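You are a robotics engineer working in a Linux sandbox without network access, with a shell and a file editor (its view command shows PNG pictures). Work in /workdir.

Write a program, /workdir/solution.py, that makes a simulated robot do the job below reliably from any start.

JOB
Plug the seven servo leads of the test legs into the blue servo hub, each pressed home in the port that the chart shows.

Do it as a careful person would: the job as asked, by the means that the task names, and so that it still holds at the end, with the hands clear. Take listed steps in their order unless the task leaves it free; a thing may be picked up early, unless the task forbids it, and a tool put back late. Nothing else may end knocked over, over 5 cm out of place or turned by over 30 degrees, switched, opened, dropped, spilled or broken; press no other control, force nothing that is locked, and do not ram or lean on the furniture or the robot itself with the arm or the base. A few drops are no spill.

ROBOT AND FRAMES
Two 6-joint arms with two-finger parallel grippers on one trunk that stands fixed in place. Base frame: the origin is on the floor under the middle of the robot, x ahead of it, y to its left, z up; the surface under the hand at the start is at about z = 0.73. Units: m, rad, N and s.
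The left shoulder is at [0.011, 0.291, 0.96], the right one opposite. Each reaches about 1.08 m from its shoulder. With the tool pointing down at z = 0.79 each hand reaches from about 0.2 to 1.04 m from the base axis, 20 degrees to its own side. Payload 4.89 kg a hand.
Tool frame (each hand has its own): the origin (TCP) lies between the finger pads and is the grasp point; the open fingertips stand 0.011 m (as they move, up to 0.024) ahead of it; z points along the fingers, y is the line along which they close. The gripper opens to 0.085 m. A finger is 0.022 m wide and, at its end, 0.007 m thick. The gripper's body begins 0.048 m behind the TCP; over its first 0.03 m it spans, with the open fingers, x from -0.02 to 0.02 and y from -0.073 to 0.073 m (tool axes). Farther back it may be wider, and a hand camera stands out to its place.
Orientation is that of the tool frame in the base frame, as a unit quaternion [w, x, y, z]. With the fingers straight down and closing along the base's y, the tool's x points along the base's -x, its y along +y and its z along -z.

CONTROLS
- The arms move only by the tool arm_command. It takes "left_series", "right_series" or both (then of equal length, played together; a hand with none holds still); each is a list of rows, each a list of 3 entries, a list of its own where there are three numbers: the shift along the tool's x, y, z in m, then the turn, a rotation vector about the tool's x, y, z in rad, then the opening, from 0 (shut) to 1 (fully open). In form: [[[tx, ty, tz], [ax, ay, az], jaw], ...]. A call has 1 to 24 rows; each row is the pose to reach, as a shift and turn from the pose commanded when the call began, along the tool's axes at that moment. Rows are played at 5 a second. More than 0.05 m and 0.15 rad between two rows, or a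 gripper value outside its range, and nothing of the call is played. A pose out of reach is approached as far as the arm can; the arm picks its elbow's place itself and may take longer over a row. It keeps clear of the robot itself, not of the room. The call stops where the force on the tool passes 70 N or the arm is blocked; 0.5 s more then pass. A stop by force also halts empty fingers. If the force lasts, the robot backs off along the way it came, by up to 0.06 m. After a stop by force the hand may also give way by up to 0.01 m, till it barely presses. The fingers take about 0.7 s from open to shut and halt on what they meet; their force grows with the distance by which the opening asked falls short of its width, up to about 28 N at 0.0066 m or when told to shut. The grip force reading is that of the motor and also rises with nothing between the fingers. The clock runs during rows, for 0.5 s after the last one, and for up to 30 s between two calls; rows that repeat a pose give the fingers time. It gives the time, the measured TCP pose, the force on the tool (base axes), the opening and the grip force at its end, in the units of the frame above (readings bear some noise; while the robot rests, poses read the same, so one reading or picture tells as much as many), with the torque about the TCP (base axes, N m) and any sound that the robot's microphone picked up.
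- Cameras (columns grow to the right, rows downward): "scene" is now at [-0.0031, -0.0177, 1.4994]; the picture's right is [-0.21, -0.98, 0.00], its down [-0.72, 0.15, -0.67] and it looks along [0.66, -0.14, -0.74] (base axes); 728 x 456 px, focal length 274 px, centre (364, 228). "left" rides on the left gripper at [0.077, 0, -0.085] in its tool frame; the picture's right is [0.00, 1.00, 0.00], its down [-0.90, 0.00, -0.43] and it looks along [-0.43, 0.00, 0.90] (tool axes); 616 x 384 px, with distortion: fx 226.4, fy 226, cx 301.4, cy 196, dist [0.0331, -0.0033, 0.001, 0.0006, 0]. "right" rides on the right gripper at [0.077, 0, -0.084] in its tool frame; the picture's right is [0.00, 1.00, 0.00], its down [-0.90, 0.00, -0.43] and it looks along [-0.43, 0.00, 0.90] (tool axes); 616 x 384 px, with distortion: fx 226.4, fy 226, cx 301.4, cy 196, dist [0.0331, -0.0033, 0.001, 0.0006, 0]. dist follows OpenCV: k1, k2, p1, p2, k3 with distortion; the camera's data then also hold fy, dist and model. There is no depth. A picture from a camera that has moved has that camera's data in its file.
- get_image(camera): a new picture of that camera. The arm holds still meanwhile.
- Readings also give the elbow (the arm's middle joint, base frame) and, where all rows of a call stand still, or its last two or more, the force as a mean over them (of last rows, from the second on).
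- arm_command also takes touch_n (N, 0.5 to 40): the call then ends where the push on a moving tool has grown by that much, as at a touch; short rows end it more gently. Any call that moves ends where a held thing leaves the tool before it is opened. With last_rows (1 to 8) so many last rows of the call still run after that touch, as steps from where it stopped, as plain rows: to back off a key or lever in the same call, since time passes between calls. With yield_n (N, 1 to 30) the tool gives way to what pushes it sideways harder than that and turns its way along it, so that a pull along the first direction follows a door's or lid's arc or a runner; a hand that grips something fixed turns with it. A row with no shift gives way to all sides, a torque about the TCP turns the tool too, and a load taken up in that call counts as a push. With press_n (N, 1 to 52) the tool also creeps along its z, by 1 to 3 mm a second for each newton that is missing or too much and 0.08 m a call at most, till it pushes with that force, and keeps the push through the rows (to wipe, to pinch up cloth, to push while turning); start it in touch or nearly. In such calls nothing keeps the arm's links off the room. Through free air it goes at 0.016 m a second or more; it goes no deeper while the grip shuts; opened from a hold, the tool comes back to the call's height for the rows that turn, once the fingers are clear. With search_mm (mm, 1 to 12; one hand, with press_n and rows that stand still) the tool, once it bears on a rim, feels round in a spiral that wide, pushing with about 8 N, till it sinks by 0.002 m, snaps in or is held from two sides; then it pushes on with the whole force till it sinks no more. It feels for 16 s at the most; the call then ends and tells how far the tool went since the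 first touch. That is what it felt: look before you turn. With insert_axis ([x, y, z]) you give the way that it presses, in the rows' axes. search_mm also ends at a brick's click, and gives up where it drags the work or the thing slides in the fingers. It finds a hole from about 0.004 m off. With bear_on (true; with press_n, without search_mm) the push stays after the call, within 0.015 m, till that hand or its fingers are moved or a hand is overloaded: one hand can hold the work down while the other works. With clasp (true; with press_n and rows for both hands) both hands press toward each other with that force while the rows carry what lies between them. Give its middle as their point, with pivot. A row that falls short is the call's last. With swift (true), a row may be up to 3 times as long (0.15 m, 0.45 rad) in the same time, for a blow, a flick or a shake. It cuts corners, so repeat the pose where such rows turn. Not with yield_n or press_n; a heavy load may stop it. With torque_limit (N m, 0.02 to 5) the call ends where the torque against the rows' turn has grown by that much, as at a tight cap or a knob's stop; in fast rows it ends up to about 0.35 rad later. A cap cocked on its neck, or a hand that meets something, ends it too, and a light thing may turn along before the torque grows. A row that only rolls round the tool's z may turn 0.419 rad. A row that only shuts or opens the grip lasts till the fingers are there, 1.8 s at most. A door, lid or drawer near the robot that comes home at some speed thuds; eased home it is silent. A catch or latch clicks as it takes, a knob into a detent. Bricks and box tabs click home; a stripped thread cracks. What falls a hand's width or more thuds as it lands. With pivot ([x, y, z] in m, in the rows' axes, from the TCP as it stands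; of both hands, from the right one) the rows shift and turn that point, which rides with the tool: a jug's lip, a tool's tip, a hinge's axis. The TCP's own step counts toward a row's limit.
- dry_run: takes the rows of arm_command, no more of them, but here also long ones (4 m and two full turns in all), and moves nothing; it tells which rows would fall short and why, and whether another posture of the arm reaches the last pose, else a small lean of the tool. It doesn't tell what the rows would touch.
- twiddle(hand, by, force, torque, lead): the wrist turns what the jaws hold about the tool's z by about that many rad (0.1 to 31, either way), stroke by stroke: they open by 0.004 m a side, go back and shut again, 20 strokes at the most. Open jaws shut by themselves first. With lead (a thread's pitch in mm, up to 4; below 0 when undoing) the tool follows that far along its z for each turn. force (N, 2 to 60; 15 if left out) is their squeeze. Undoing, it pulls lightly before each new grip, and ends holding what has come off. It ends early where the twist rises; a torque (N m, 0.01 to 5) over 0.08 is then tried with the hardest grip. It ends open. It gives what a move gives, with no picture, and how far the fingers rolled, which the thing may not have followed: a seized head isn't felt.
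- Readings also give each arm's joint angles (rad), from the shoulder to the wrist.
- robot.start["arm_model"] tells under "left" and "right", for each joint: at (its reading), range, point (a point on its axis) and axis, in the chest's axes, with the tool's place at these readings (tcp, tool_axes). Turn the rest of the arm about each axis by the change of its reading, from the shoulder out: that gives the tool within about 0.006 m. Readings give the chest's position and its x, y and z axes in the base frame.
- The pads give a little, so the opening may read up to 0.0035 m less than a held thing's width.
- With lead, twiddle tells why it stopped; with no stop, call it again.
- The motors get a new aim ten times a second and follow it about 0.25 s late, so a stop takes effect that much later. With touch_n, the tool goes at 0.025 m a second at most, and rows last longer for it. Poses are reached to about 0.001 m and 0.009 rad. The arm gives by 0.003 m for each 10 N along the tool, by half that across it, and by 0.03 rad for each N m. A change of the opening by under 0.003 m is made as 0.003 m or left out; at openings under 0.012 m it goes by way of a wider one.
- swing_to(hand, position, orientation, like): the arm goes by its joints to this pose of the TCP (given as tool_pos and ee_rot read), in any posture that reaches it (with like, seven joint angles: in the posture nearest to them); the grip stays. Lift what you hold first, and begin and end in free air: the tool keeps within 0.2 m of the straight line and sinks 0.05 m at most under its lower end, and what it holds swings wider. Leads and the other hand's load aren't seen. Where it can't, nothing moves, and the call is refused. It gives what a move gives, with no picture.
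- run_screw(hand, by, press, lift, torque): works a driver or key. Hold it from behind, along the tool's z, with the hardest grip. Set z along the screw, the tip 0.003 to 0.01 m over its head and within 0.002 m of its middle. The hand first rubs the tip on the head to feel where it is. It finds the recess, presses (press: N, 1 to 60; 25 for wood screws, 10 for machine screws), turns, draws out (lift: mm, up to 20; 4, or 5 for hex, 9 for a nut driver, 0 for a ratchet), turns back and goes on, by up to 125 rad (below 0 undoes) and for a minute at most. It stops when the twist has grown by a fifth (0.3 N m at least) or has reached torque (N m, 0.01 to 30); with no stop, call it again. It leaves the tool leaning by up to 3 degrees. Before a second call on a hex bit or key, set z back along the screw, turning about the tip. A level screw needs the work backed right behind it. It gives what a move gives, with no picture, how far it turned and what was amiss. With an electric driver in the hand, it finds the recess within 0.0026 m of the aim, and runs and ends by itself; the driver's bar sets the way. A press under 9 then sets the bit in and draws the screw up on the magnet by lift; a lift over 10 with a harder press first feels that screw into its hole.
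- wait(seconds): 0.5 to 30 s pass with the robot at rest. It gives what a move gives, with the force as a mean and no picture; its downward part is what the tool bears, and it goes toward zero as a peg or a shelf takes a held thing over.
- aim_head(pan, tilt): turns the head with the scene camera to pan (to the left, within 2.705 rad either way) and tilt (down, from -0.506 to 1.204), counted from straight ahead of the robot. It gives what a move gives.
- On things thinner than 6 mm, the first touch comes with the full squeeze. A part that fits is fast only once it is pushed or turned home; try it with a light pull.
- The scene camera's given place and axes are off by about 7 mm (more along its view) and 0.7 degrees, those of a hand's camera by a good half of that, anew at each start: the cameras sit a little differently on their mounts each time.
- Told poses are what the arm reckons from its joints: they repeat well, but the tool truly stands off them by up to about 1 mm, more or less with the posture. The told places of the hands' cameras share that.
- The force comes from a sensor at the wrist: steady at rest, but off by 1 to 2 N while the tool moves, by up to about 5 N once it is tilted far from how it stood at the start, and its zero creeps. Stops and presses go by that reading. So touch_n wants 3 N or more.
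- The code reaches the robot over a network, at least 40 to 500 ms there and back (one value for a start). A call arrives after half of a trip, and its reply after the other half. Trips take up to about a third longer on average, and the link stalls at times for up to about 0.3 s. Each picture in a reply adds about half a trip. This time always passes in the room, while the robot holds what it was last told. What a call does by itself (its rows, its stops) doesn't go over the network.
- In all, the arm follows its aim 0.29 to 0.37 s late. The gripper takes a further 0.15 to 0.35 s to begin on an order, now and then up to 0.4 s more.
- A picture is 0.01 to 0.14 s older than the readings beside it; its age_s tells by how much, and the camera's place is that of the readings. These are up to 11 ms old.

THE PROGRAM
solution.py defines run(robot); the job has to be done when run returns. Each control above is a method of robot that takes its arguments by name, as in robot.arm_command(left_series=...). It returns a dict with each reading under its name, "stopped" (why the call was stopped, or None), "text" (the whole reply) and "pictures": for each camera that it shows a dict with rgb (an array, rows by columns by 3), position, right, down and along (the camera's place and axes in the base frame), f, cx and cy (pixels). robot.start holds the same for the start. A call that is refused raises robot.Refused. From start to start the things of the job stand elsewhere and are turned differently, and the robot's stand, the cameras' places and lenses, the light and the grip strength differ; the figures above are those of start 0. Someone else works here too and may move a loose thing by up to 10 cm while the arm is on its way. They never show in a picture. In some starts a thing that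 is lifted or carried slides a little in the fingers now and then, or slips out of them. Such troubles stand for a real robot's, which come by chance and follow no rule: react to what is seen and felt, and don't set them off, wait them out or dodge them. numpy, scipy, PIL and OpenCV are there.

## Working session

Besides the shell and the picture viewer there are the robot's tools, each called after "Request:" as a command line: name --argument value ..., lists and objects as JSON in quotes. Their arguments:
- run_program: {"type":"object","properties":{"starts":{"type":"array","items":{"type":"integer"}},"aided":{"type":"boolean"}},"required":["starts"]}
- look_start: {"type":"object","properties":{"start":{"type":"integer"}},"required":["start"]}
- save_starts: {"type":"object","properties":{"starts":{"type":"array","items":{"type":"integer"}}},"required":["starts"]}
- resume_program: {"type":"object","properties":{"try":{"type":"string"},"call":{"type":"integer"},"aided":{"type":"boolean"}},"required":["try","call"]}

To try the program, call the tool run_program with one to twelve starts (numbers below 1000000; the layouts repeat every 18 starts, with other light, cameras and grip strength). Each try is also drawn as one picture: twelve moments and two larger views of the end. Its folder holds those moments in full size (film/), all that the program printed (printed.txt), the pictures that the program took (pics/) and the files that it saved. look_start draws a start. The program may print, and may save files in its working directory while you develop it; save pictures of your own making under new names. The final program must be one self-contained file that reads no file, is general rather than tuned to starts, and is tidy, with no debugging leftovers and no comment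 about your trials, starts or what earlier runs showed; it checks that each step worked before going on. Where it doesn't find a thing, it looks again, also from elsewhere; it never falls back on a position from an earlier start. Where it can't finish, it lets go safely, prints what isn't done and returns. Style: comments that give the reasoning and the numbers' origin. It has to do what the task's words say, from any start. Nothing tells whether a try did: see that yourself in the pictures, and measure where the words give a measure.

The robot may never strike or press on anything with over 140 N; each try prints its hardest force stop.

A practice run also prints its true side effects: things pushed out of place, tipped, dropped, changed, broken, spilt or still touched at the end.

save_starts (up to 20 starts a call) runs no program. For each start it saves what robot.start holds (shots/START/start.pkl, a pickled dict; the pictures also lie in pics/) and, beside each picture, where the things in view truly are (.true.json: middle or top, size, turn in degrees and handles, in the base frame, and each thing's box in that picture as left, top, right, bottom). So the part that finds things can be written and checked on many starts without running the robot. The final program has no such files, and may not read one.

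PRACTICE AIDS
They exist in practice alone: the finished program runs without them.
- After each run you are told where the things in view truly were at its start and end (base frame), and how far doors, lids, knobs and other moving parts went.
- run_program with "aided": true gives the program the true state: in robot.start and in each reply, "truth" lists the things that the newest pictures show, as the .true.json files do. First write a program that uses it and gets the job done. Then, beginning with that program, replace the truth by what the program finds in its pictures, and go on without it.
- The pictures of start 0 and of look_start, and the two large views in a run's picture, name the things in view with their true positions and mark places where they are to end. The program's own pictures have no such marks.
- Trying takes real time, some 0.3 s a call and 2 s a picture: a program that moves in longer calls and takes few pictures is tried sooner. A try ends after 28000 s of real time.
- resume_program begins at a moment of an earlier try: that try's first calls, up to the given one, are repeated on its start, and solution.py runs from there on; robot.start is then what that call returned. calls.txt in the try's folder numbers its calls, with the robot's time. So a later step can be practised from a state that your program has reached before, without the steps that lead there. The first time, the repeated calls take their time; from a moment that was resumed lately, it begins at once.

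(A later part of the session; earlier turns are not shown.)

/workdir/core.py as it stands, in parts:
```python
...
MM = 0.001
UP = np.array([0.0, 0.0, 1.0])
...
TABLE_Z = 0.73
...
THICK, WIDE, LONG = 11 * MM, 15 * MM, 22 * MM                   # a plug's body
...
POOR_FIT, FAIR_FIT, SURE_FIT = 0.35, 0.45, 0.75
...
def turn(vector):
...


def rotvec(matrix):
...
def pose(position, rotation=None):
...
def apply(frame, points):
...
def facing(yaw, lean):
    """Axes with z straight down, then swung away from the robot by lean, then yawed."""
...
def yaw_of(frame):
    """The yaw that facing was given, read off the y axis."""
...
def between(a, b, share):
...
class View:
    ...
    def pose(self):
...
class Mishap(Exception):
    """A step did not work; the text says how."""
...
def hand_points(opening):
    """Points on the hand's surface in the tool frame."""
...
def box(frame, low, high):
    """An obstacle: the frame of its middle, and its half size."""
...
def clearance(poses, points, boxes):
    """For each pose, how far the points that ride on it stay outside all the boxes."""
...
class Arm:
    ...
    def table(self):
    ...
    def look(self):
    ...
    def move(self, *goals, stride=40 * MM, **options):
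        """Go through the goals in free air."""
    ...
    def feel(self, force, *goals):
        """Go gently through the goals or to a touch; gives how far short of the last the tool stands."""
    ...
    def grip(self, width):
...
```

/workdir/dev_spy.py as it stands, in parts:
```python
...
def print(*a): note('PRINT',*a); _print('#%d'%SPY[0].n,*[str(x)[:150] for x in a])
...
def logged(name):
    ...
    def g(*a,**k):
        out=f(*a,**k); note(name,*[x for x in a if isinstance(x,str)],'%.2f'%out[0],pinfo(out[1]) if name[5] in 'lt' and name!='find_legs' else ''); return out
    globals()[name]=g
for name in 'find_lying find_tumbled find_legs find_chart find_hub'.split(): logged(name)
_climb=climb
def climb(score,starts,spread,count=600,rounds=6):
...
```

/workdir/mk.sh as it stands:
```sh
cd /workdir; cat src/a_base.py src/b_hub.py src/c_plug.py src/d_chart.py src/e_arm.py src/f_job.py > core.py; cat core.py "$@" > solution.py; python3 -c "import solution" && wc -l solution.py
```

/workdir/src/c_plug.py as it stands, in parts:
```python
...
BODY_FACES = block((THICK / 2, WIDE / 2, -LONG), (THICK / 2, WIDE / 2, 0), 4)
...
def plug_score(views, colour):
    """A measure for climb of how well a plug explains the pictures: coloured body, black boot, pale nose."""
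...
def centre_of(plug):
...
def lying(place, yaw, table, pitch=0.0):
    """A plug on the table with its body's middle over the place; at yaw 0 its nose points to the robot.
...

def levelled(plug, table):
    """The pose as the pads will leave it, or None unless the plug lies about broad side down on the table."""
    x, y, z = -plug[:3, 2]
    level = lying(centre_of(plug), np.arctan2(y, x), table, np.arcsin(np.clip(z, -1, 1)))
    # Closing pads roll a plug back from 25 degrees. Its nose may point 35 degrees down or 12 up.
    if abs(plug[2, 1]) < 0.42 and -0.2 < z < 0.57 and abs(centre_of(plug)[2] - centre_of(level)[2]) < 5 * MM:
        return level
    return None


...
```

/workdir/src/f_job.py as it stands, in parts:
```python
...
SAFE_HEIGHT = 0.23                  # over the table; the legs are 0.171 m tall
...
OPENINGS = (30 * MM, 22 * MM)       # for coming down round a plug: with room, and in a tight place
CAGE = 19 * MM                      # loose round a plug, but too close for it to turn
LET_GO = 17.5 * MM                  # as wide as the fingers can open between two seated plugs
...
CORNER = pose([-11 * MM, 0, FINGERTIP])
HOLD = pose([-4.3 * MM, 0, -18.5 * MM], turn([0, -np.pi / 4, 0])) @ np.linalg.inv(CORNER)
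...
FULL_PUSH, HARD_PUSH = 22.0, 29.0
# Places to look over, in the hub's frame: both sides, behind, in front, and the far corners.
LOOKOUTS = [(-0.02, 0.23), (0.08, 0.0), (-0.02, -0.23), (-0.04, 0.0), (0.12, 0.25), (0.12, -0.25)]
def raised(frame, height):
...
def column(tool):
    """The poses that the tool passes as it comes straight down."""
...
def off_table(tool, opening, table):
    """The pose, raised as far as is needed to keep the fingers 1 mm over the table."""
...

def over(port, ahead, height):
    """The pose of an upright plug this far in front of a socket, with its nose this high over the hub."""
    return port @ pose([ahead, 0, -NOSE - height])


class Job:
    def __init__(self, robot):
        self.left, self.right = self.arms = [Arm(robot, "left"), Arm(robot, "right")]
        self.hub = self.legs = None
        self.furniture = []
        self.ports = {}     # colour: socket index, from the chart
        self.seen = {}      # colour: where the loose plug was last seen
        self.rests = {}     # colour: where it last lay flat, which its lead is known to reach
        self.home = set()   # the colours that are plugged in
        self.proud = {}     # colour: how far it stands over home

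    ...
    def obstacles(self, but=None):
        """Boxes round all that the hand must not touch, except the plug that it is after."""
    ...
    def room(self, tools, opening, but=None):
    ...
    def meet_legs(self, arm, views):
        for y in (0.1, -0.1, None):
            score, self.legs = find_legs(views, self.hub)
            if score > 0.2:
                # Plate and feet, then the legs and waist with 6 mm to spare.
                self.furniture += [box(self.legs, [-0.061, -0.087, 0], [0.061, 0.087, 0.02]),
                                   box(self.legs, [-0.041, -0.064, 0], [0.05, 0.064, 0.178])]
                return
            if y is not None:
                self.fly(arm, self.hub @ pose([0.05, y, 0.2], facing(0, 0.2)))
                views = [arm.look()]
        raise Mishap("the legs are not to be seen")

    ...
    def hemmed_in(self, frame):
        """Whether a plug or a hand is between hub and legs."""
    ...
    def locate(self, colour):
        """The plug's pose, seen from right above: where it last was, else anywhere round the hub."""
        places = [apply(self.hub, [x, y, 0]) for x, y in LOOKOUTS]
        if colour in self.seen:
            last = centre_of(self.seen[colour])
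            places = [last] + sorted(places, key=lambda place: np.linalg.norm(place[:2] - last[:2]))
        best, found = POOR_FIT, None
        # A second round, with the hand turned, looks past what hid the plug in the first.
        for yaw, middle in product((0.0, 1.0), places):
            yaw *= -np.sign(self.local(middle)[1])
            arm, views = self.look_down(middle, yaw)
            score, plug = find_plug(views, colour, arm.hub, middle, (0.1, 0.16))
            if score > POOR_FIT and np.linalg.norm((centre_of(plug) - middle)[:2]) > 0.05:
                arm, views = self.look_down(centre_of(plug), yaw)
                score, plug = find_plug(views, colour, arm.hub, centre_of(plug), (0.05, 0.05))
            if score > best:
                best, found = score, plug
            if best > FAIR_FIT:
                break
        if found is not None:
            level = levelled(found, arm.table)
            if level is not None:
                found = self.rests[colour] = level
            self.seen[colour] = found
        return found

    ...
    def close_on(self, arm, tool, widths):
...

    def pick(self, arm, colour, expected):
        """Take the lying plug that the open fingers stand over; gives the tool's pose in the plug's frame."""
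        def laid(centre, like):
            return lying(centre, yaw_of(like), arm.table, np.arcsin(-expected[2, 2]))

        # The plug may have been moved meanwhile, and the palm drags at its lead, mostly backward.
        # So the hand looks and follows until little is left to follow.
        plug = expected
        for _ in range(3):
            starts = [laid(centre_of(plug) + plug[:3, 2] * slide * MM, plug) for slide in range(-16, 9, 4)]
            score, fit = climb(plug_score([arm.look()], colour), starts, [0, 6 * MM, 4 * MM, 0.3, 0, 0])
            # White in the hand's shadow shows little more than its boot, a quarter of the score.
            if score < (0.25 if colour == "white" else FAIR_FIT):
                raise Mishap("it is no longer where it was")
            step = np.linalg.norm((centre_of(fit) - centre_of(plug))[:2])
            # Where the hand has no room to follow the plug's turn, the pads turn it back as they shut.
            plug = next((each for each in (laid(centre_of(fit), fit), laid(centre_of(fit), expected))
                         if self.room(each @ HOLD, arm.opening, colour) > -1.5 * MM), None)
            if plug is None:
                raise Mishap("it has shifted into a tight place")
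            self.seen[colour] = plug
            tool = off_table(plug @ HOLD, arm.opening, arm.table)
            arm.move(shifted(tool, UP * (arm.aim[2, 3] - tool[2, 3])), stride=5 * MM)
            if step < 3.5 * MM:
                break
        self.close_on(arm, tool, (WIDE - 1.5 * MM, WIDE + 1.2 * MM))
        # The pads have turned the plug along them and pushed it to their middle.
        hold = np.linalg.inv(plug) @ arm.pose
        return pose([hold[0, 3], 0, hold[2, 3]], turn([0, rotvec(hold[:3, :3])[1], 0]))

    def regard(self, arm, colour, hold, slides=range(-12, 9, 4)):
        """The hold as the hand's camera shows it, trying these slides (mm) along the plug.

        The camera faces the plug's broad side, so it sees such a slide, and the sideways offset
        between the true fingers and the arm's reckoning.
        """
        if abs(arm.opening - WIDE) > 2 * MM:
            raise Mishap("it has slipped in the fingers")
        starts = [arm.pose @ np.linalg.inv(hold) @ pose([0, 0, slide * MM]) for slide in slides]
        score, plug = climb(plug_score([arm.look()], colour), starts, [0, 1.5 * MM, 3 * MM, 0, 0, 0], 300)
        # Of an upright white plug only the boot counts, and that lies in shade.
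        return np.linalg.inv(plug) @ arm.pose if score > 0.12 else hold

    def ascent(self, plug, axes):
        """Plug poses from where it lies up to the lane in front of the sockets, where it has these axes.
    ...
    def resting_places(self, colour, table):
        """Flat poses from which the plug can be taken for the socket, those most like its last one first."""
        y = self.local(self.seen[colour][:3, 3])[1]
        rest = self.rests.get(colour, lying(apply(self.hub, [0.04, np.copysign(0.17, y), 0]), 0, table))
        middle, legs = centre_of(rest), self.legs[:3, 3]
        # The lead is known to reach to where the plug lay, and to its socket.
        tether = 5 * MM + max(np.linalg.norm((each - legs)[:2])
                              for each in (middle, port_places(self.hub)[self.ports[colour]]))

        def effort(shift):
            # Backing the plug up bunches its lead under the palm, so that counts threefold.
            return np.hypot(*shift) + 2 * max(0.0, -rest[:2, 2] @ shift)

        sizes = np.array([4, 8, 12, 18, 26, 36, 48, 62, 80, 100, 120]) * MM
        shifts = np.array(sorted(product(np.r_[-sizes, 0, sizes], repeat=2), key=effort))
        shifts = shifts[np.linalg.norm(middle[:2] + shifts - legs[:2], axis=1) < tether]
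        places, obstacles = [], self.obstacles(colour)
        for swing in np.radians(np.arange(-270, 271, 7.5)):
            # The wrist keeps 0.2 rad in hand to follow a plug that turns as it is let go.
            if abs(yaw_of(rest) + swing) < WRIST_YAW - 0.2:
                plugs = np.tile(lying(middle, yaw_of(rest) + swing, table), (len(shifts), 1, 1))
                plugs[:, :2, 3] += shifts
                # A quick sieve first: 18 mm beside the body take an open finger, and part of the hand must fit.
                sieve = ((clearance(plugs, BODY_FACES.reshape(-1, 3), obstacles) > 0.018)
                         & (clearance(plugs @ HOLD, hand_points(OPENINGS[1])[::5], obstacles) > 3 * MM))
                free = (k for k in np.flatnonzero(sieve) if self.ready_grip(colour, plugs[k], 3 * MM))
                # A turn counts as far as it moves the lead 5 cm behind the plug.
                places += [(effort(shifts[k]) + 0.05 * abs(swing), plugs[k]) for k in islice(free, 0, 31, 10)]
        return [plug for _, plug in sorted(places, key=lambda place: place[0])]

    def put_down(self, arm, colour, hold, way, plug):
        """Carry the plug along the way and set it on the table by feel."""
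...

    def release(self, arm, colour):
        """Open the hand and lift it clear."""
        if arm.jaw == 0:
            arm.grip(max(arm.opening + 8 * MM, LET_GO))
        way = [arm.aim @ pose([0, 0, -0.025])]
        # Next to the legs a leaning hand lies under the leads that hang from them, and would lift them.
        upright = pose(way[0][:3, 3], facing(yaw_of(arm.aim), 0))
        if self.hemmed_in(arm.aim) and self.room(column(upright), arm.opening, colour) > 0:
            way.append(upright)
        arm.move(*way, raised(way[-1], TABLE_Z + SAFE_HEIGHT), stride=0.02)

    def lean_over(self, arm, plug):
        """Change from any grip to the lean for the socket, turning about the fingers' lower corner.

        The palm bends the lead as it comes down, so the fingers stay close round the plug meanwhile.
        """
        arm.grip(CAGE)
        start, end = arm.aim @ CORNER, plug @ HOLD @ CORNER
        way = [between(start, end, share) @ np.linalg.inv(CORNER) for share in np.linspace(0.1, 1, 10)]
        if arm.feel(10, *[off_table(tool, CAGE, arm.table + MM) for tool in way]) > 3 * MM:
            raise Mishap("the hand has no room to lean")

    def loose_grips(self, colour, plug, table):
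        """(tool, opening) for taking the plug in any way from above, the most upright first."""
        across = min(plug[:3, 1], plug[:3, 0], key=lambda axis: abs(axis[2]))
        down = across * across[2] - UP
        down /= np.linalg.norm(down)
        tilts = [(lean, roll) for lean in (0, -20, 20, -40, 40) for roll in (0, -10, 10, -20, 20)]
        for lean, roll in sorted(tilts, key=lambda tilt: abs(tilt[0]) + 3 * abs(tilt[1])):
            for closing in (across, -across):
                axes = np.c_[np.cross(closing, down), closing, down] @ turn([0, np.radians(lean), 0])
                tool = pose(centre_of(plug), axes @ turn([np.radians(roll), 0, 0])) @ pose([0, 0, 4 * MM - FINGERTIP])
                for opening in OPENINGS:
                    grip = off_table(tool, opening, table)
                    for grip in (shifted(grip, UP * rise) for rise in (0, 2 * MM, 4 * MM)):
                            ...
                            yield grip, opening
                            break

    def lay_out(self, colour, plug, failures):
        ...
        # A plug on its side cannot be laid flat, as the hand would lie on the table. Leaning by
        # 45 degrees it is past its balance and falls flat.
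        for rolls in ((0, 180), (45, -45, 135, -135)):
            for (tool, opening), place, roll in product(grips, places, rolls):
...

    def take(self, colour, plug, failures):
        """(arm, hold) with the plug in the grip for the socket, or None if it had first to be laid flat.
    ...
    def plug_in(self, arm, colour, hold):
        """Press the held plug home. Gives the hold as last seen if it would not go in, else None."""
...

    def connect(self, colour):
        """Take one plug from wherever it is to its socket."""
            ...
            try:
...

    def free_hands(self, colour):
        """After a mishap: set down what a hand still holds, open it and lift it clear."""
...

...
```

View /workdir/v/a.png

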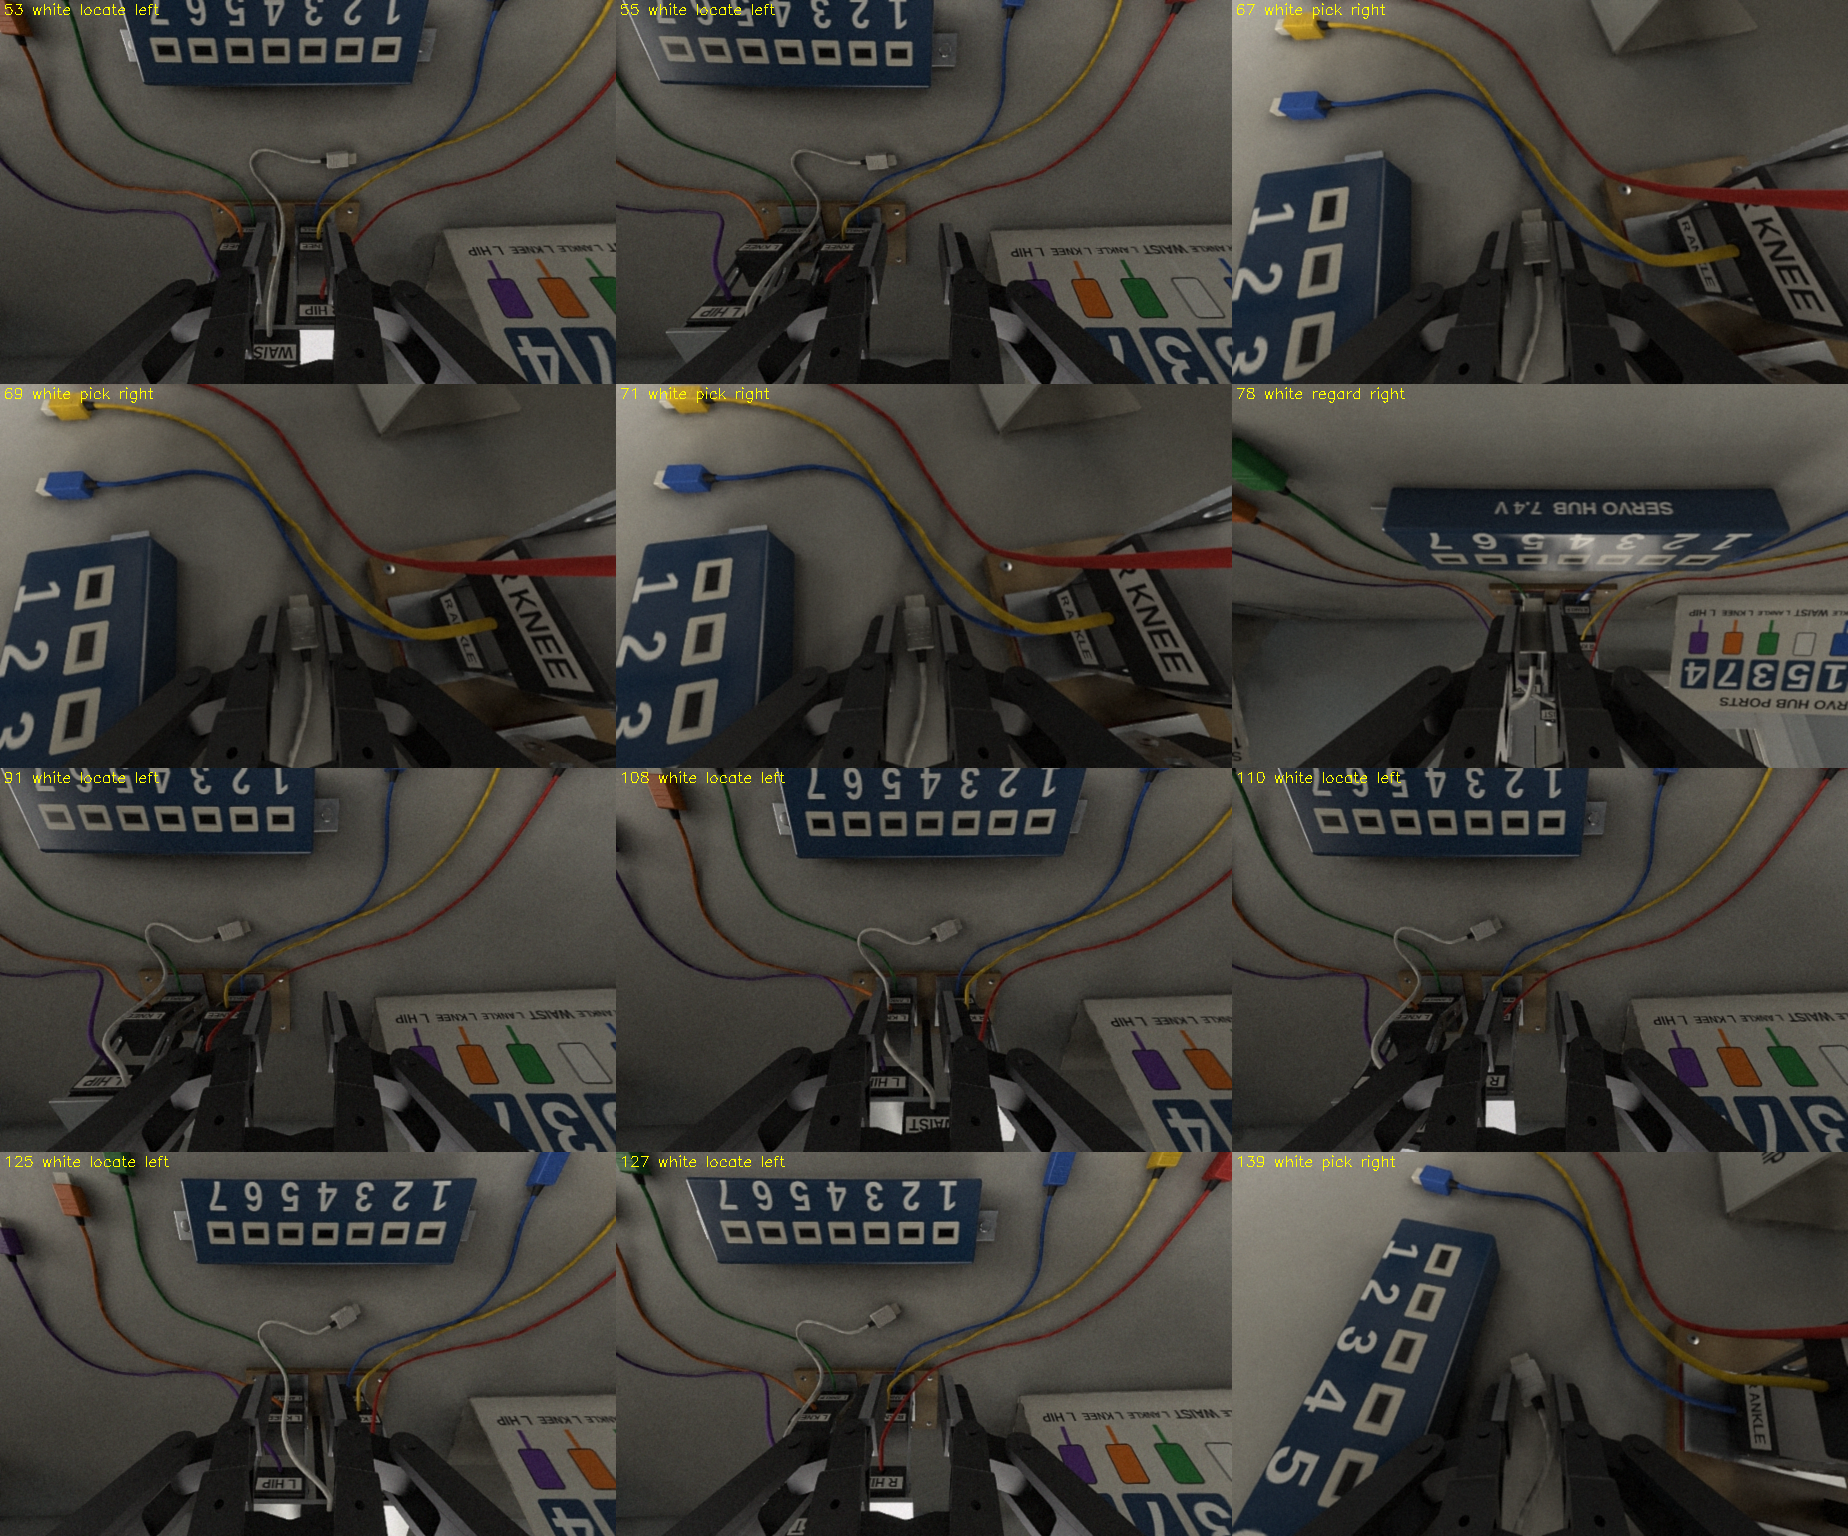

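```bash
cd /workdir && cp -r src src_v3 && python3 - <<'EOF'
import re
p='src/f_job.py'; s=open(p).read()
def rep(a,b):
    global s
    assert s.count(a)==1,(s.count(a),a)
    s=s.replace(a,b)

rep('''def over(port, ahead, height):''','''def rocked(start, end, opening, table):
    """Poses from one grip to another that turn about the fingers' lower corner, 2 mm over the table."""
    way = [between(start @ CORNER, end @ CORNER, share) @ np.linalg.inv(CORNER) for share in np.linspace(0.1, 1, 10)]
    return [off_table(tool, opening, table + MM) for tool in way]


def over(port, ahead, height):''')

rep('''        self.rests = {}     # colour: where it last lay flat, which its lead is known to reach''',
    '''        self.rests = {}     # colour: where it first lay flat, with its lead at ease''')
rep('''                found = self.rests[colour] = level
''','''                found = level
                self.rests.setdefault(colour, level)
''')

# pick
a=s.index('    def pick(self'); b=s.index('    def regard(self')
s=s[:a]+'''    def pick(self, arm, colour, expected):
        """Take the lying plug that the open fingers stand over; gives the tool's pose in the plug's frame."""
        # The plug may have been moved meanwhile, and the palm drags at its lead, mostly backward.
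        # So the hand looks and follows until little is left to follow.
        plug = expected
        for _ in range(3):
            score, fit = find_between_fingers(arm.look(), colour, plug, arm.table)
            # White in the hand's shadow shows little more than its boot, a quarter of the score.
            if score < (0.25 if colour == "white" else FAIR_FIT):
                raise Mishap("it is no longer where it was")
            step = (centre_of(fit) - centre_of(plug)) @ plug[:3, 2]
            settled = abs(step) < 3.5 * MM and abs(pitch_of(fit) - pitch_of(plug)) < 0.2
            # Where the hand has no room to follow the plug's turn, the pads turn it back as they shut.
            choices = (lying(centre_of(fit), yaw_of(each), arm.table, pitch_of(fit)) for each in (fit, expected))
            plug = next((each for each in choices if self.room(each @ HOLD, arm.opening, colour) > -1.5 * MM), None)
            if plug is None:
                raise Mishap("it has shifted into a tight place")
            self.seen[colour] = plug
            tool = off_table(plug @ HOLD, arm.opening, arm.table)
            arm.move(raised(tool, arm.aim[2, 3]), stride=5 * MM)
            if settled:
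                break
        self.close_on(arm, tool, (WIDE - 1.5 * MM, WIDE + 1.2 * MM))
        # The pads have turned the plug along them and pushed it to their middle.
        hold = np.linalg.inv(plug) @ arm.pose
        return pose([hold[0, 3], 0, hold[2, 3]], turn([0, rotvec(hold[:3, :3])[1], 0]))

'''+s[b:]

rep('''        sizes = np.array([4, 8, 12, 18, 26, 36, 48, 62, 80, 100, 120]) * MM''',
    '''        sizes = np.array([3, 6, 10, 14, 18, 22, 27, 32, 38, 48, 62, 80, 100, 120]) * MM''')
rep('''        places, obstacles = [], self.obstacles(colour)
''','''        places, obstacles, hand = [], self.obstacles(colour), hand_points(OPENINGS[1])
''')
rep('''                # A quick sieve first: 18 mm beside the body take an open finger, and part of the hand must fit.
                sieve = ((clearance(plugs, BODY_FACES.reshape(-1, 3), obstacles) > 0.018)
                         & (clearance(plugs @ HOLD, hand_points(OPENINGS[1])[::5], obstacles) > 3 * MM))
''','''                # 18 mm beside the body take an open finger; as much beside the legs, the leads that hang there.
                # A fifth of the hand's points is enough to sieve out most of the rest quickly.
                sieve = ((clearance(plugs, BODY_FACES.reshape(-1, 3), obstacles) > 0.018)
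                         & (clearance(plugs @ HOLD, hand, [box(self.legs, *LEGS_BOX)]) > 0.018)
                         & (clearance(plugs @ HOLD, hand[::5], obstacles) > 3 * MM))
''')
rep('''                # Plate and feet, then the legs and waist with 6 mm to spare.
                self.furniture += [box(self.legs, [-0.061, -0.087, 0], [0.061, 0.087, 0.02]),
                                   box(self.legs, [-0.041, -0.064, 0], [0.05, 0.064, 0.178])]
''','''                self.furniture += [box(self.legs, *FEET_BOX), box(self.legs, *LEGS_BOX)]
''')
rep('''# Places to look over''','''# In the plate's frame, with 6 mm to spare: plate and feet, and the legs with their waist.
FEET_BOX = [-0.061, -0.087, 0], [0.061, 0.087, 0.02]
LEGS_BOX = [-0.041, -0.064, 0], [0.05, 0.064, 0.178]
# Places to look over''')

a=s.index('    def release(self'); b=s.index('    def loose_grips(self')
s=s[:a]+'''    def release(self, arm, colour):
        """Open the hand, lift it clear and turn it upright."""
        if arm.jaw == 0:
            arm.grip(max(arm.opening + 8 * MM, LET_GO))
        axes = facing(yaw_of(arm.aim), 0)
        way = [arm.aim @ pose([0, 0, -0.025])]
        # Between hub and legs a leaning hand lies on the plug's lead and under others. Drawn back
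        # or lifted it would drag them along, so it first stands up where it is.
        if self.hemmed_in(arm.aim) and abs(arm.aim[2, 1]) < 0.2:
            upright = pose(apply(arm.aim @ CORNER, [0, 0, 0]) + 2 * MM * UP, axes) @ np.linalg.inv(CORNER)
            rock = rocked(arm.aim, upright, arm.opening, arm.table)
            if self.room(rock + column(rock[-1]), arm.opening, colour) > -1.5 * MM:
                way = rock
        # Upright, the arm reaches farthest; 4 cm under the safe height the palm is already over everything.
        top = raised(way[-1], TABLE_Z + SAFE_HEIGHT)
        arm.move(*way, raised(way[-1], top[2, 3] - 0.04), pose(top[:3, 3], axes), stride=0.02)

    def lean_over(self, arm, plug):
        """Change from any grip to the lean for the socket.

        The palm bends the lead as it comes down, so the fingers stay close round the plug meanwhile.
        """
        arm.grip(CAGE)
        if arm.feel(10, *rocked(arm.aim, plug @ HOLD, CAGE, arm.table)) > 3 * MM:
            raise Mishap("the hand has no room to lean")

'''+s[b:]

rep('''        # 45 degrees it is past its balance and falls flat.
        for rolls in ((0, 180), (45, -45, 135, -135)):''','''        # 45 degrees it is past its balance and falls flat, unless its lead twists it back: so either way in turn.
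        for rolls in ((0, 180), (45, -135), (-45, 135)) if failures % 2 else ((0, 180), (-45, 135), (45, -135)):''')

a=s.index('    def connect(self'); b=s.index('    def free_hands(self')
s=s[:a]+'''    def deliver(self, arm, colour, hold):
        """Carry the held plug to its socket; True once it is in. Else it is set down again, still held."""
        port = arm.port(self.ports[colour])
        lane = over(port, 0.02, 0.047)
        arm.move(*[each @ hold for each in self.ascent(self.seen[colour], port[:3, :3]) + [lane]], stride=25 * MM)
        hold = self.plug_in(arm, colour, hold)
        if hold is None:
            self.home.add(colour)
            return True
        print(f"{colour} plug: it does not go in; laying it down for a new grip")
        place = (self.resting_places(colour, arm.table) + [self.seen[colour]])[0]
        self.put_down(arm, colour, hold, [lane] + self.ascent(place, port[:3, :3])[::-1], place)
        return False

    def connect(self, colour):
        """Take one plug from wherever it is to its socket."""
        failures, laid_out = 0, False
        for _ in range(6):
            try:
                plug = self.locate(colour)
                if plug is None:
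                    return print(f"{colour} plug: it is not to be seen")
                taken = self.take(colour, plug, failures)
                if taken is None:
                    # Laying a plug out is a step forward, unless it has to be done twice running.
                    failures += laid_out or failures % 3 == 2
                    laid_out = True
                    continue
                laid_out, (arm, hold) = False, taken
                if self.deliver(arm, colour, hold):
                    return
                # Most often the plug has only slid in the pads, and a new grip on the spot will do.
                self.lean_over(arm, self.seen[colour])
                if self.deliver(arm, colour, self.pick(arm, colour, self.seen[colour])):
                    return
                failures += 1
                self.release(arm, colour)
            except Mishap as why:
                print(f"{colour} plug: {why}")
                failures += 1
                self.free_hands(colour)

'''+s[b:]
open(p,'w').write(s)

p='src/c_plug.py'; s=open(p).read()
rep('''def levelled(plug, table):''','''def pitch_of(plug):
    return np.arcsin(np.clip(-plug[2, 2], -1, 1))


def levelled(plug, table):''')
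rep('''    level = lying(centre_of(plug), np.arctan2(y, x), table, np.arcsin(np.clip(z, -1, 1)))''',
    '''    level = lying(centre_of(plug), np.arctan2(y, x), table, pitch_of(plug))''')
s+='''

def find_between_fingers(view, colour, near, table):
    """(score, pose) of the plug that the open fingers stand over, lying flat or propped up by its lead."""
    score, fits = plug_score([view], colour), []
    for pitch in np.radians([0, 9, 18, 27]):
        starts = [lying(centre_of(near) + near[:3, 2] * slide * MM, yaw_of(near), table, pitch)
                  for slide in range(-16, 9, 4)]
        plug = climb(score, starts, [0, 6 * MM, 4 * MM, 0.3, 0, 0], 300, 3)[1]
        # A shift along a pitched plug leaves the table, so it is laid down again for the fine fit.
        plug = lying(centre_of(plug), yaw_of(plug), table, pitch)
        value, plug = climb(score, plug, [0, 1.5 * MM, 1.5 * MM, 0.1, 0, 0], 200, 5)
        # One view tells the pitch only weakly, and flat is by far the most usual.
        fits.append((value - 0.04 * (pitch > 0), lying(centre_of(plug), yaw_of(plug), table, pitch)))
    return max(fits, key=lambda fit: fit[0])
'''
open(p,'w').write(s)
p='dev_spy.py'; s=open(p).read()
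rep("'find_lying find_tumbled find_legs","'find_between_fingers find_lying find_tumbled find_legs")
rep("name[5] in 'lt'","name[5] in 'ltb'")
open(p,'w').write(s)
EOF
sh mk.sh dev_spy.py; python3 t24.py | grep white
```

```text
1484 solution.py
runs/016_start0 white [ 0.077  0.026 -0.025] -82 0.03 64 1.0s [(array([-3.,  0.]), -97), (array([-10.,   0.]), -90), (array([-18.,   0.]), -82)] -82.18205710086791 [-1.     0.756] 0.03
runs/016_start11 white [ 0.076  0.002 -0.025] -93 0.03 73 1.1s [(array([-3.,  0.]), -93), (array([0., 0.]), -101), (array([-3., 14.]), -93)] -93.49181218206718 [-1.     0.755] 0.03
runs/016_start2 white [ 0.086  0.061 -0.025] -83 None 62 0.9s [(array([-10.,   0.]), -98), (array([-18.,  -0.]), -90), (array([-27.,   0.]), -83)] -82.86461668671777 [-0.94   0.758] 0.03
runs/016_start3 white [ 0.093  0.056 -0.025] -84 None 41 0.8s [(array([-22.,   0.]), -91), (array([-18.,   0.]), -99), (array([-32.,   0.]), -84)] -83.92975227492718 [-0.985  0.759] 0.03
runs/016_start4 white [ 0.065  0.063 -0.025] -86 0.03 42 0.8s [(array([0., 0.]), -86), (array([3., 0.]), -93), (array([ 0., 14.]), -86)] -85.66200093859158 [-1.     0.755] 0.03
runs/016_start6 white [ 0.081  0.039 -0.026] -94 0.03 62 1.0s [(array([-3., -0.]), -101), (array([-10.,   3.]), -94), (array([-14.,  14.]), -94)] -93.87403873122341 [-1.     0.756] 0.03
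runs/016_start8 white [ 0.073 -0.005 -0.025] -94 0.03 61 1.0s [(array([0., 0.]), -94), (array([0., 0.]), -101), (array([ 0., 14.]), -94)] -93.50882580787942 [-1.     0.755] 0.03
runs/016_start9 white [ 0.056  0.044 -0.025] -87 0.022 53 0.9s [(array([10.,  3.]), -87), (array([14.,  3.]), -95), (array([14., 18.]), -95)] -87.23118790732639 [-1.     0.755] 0.03
```

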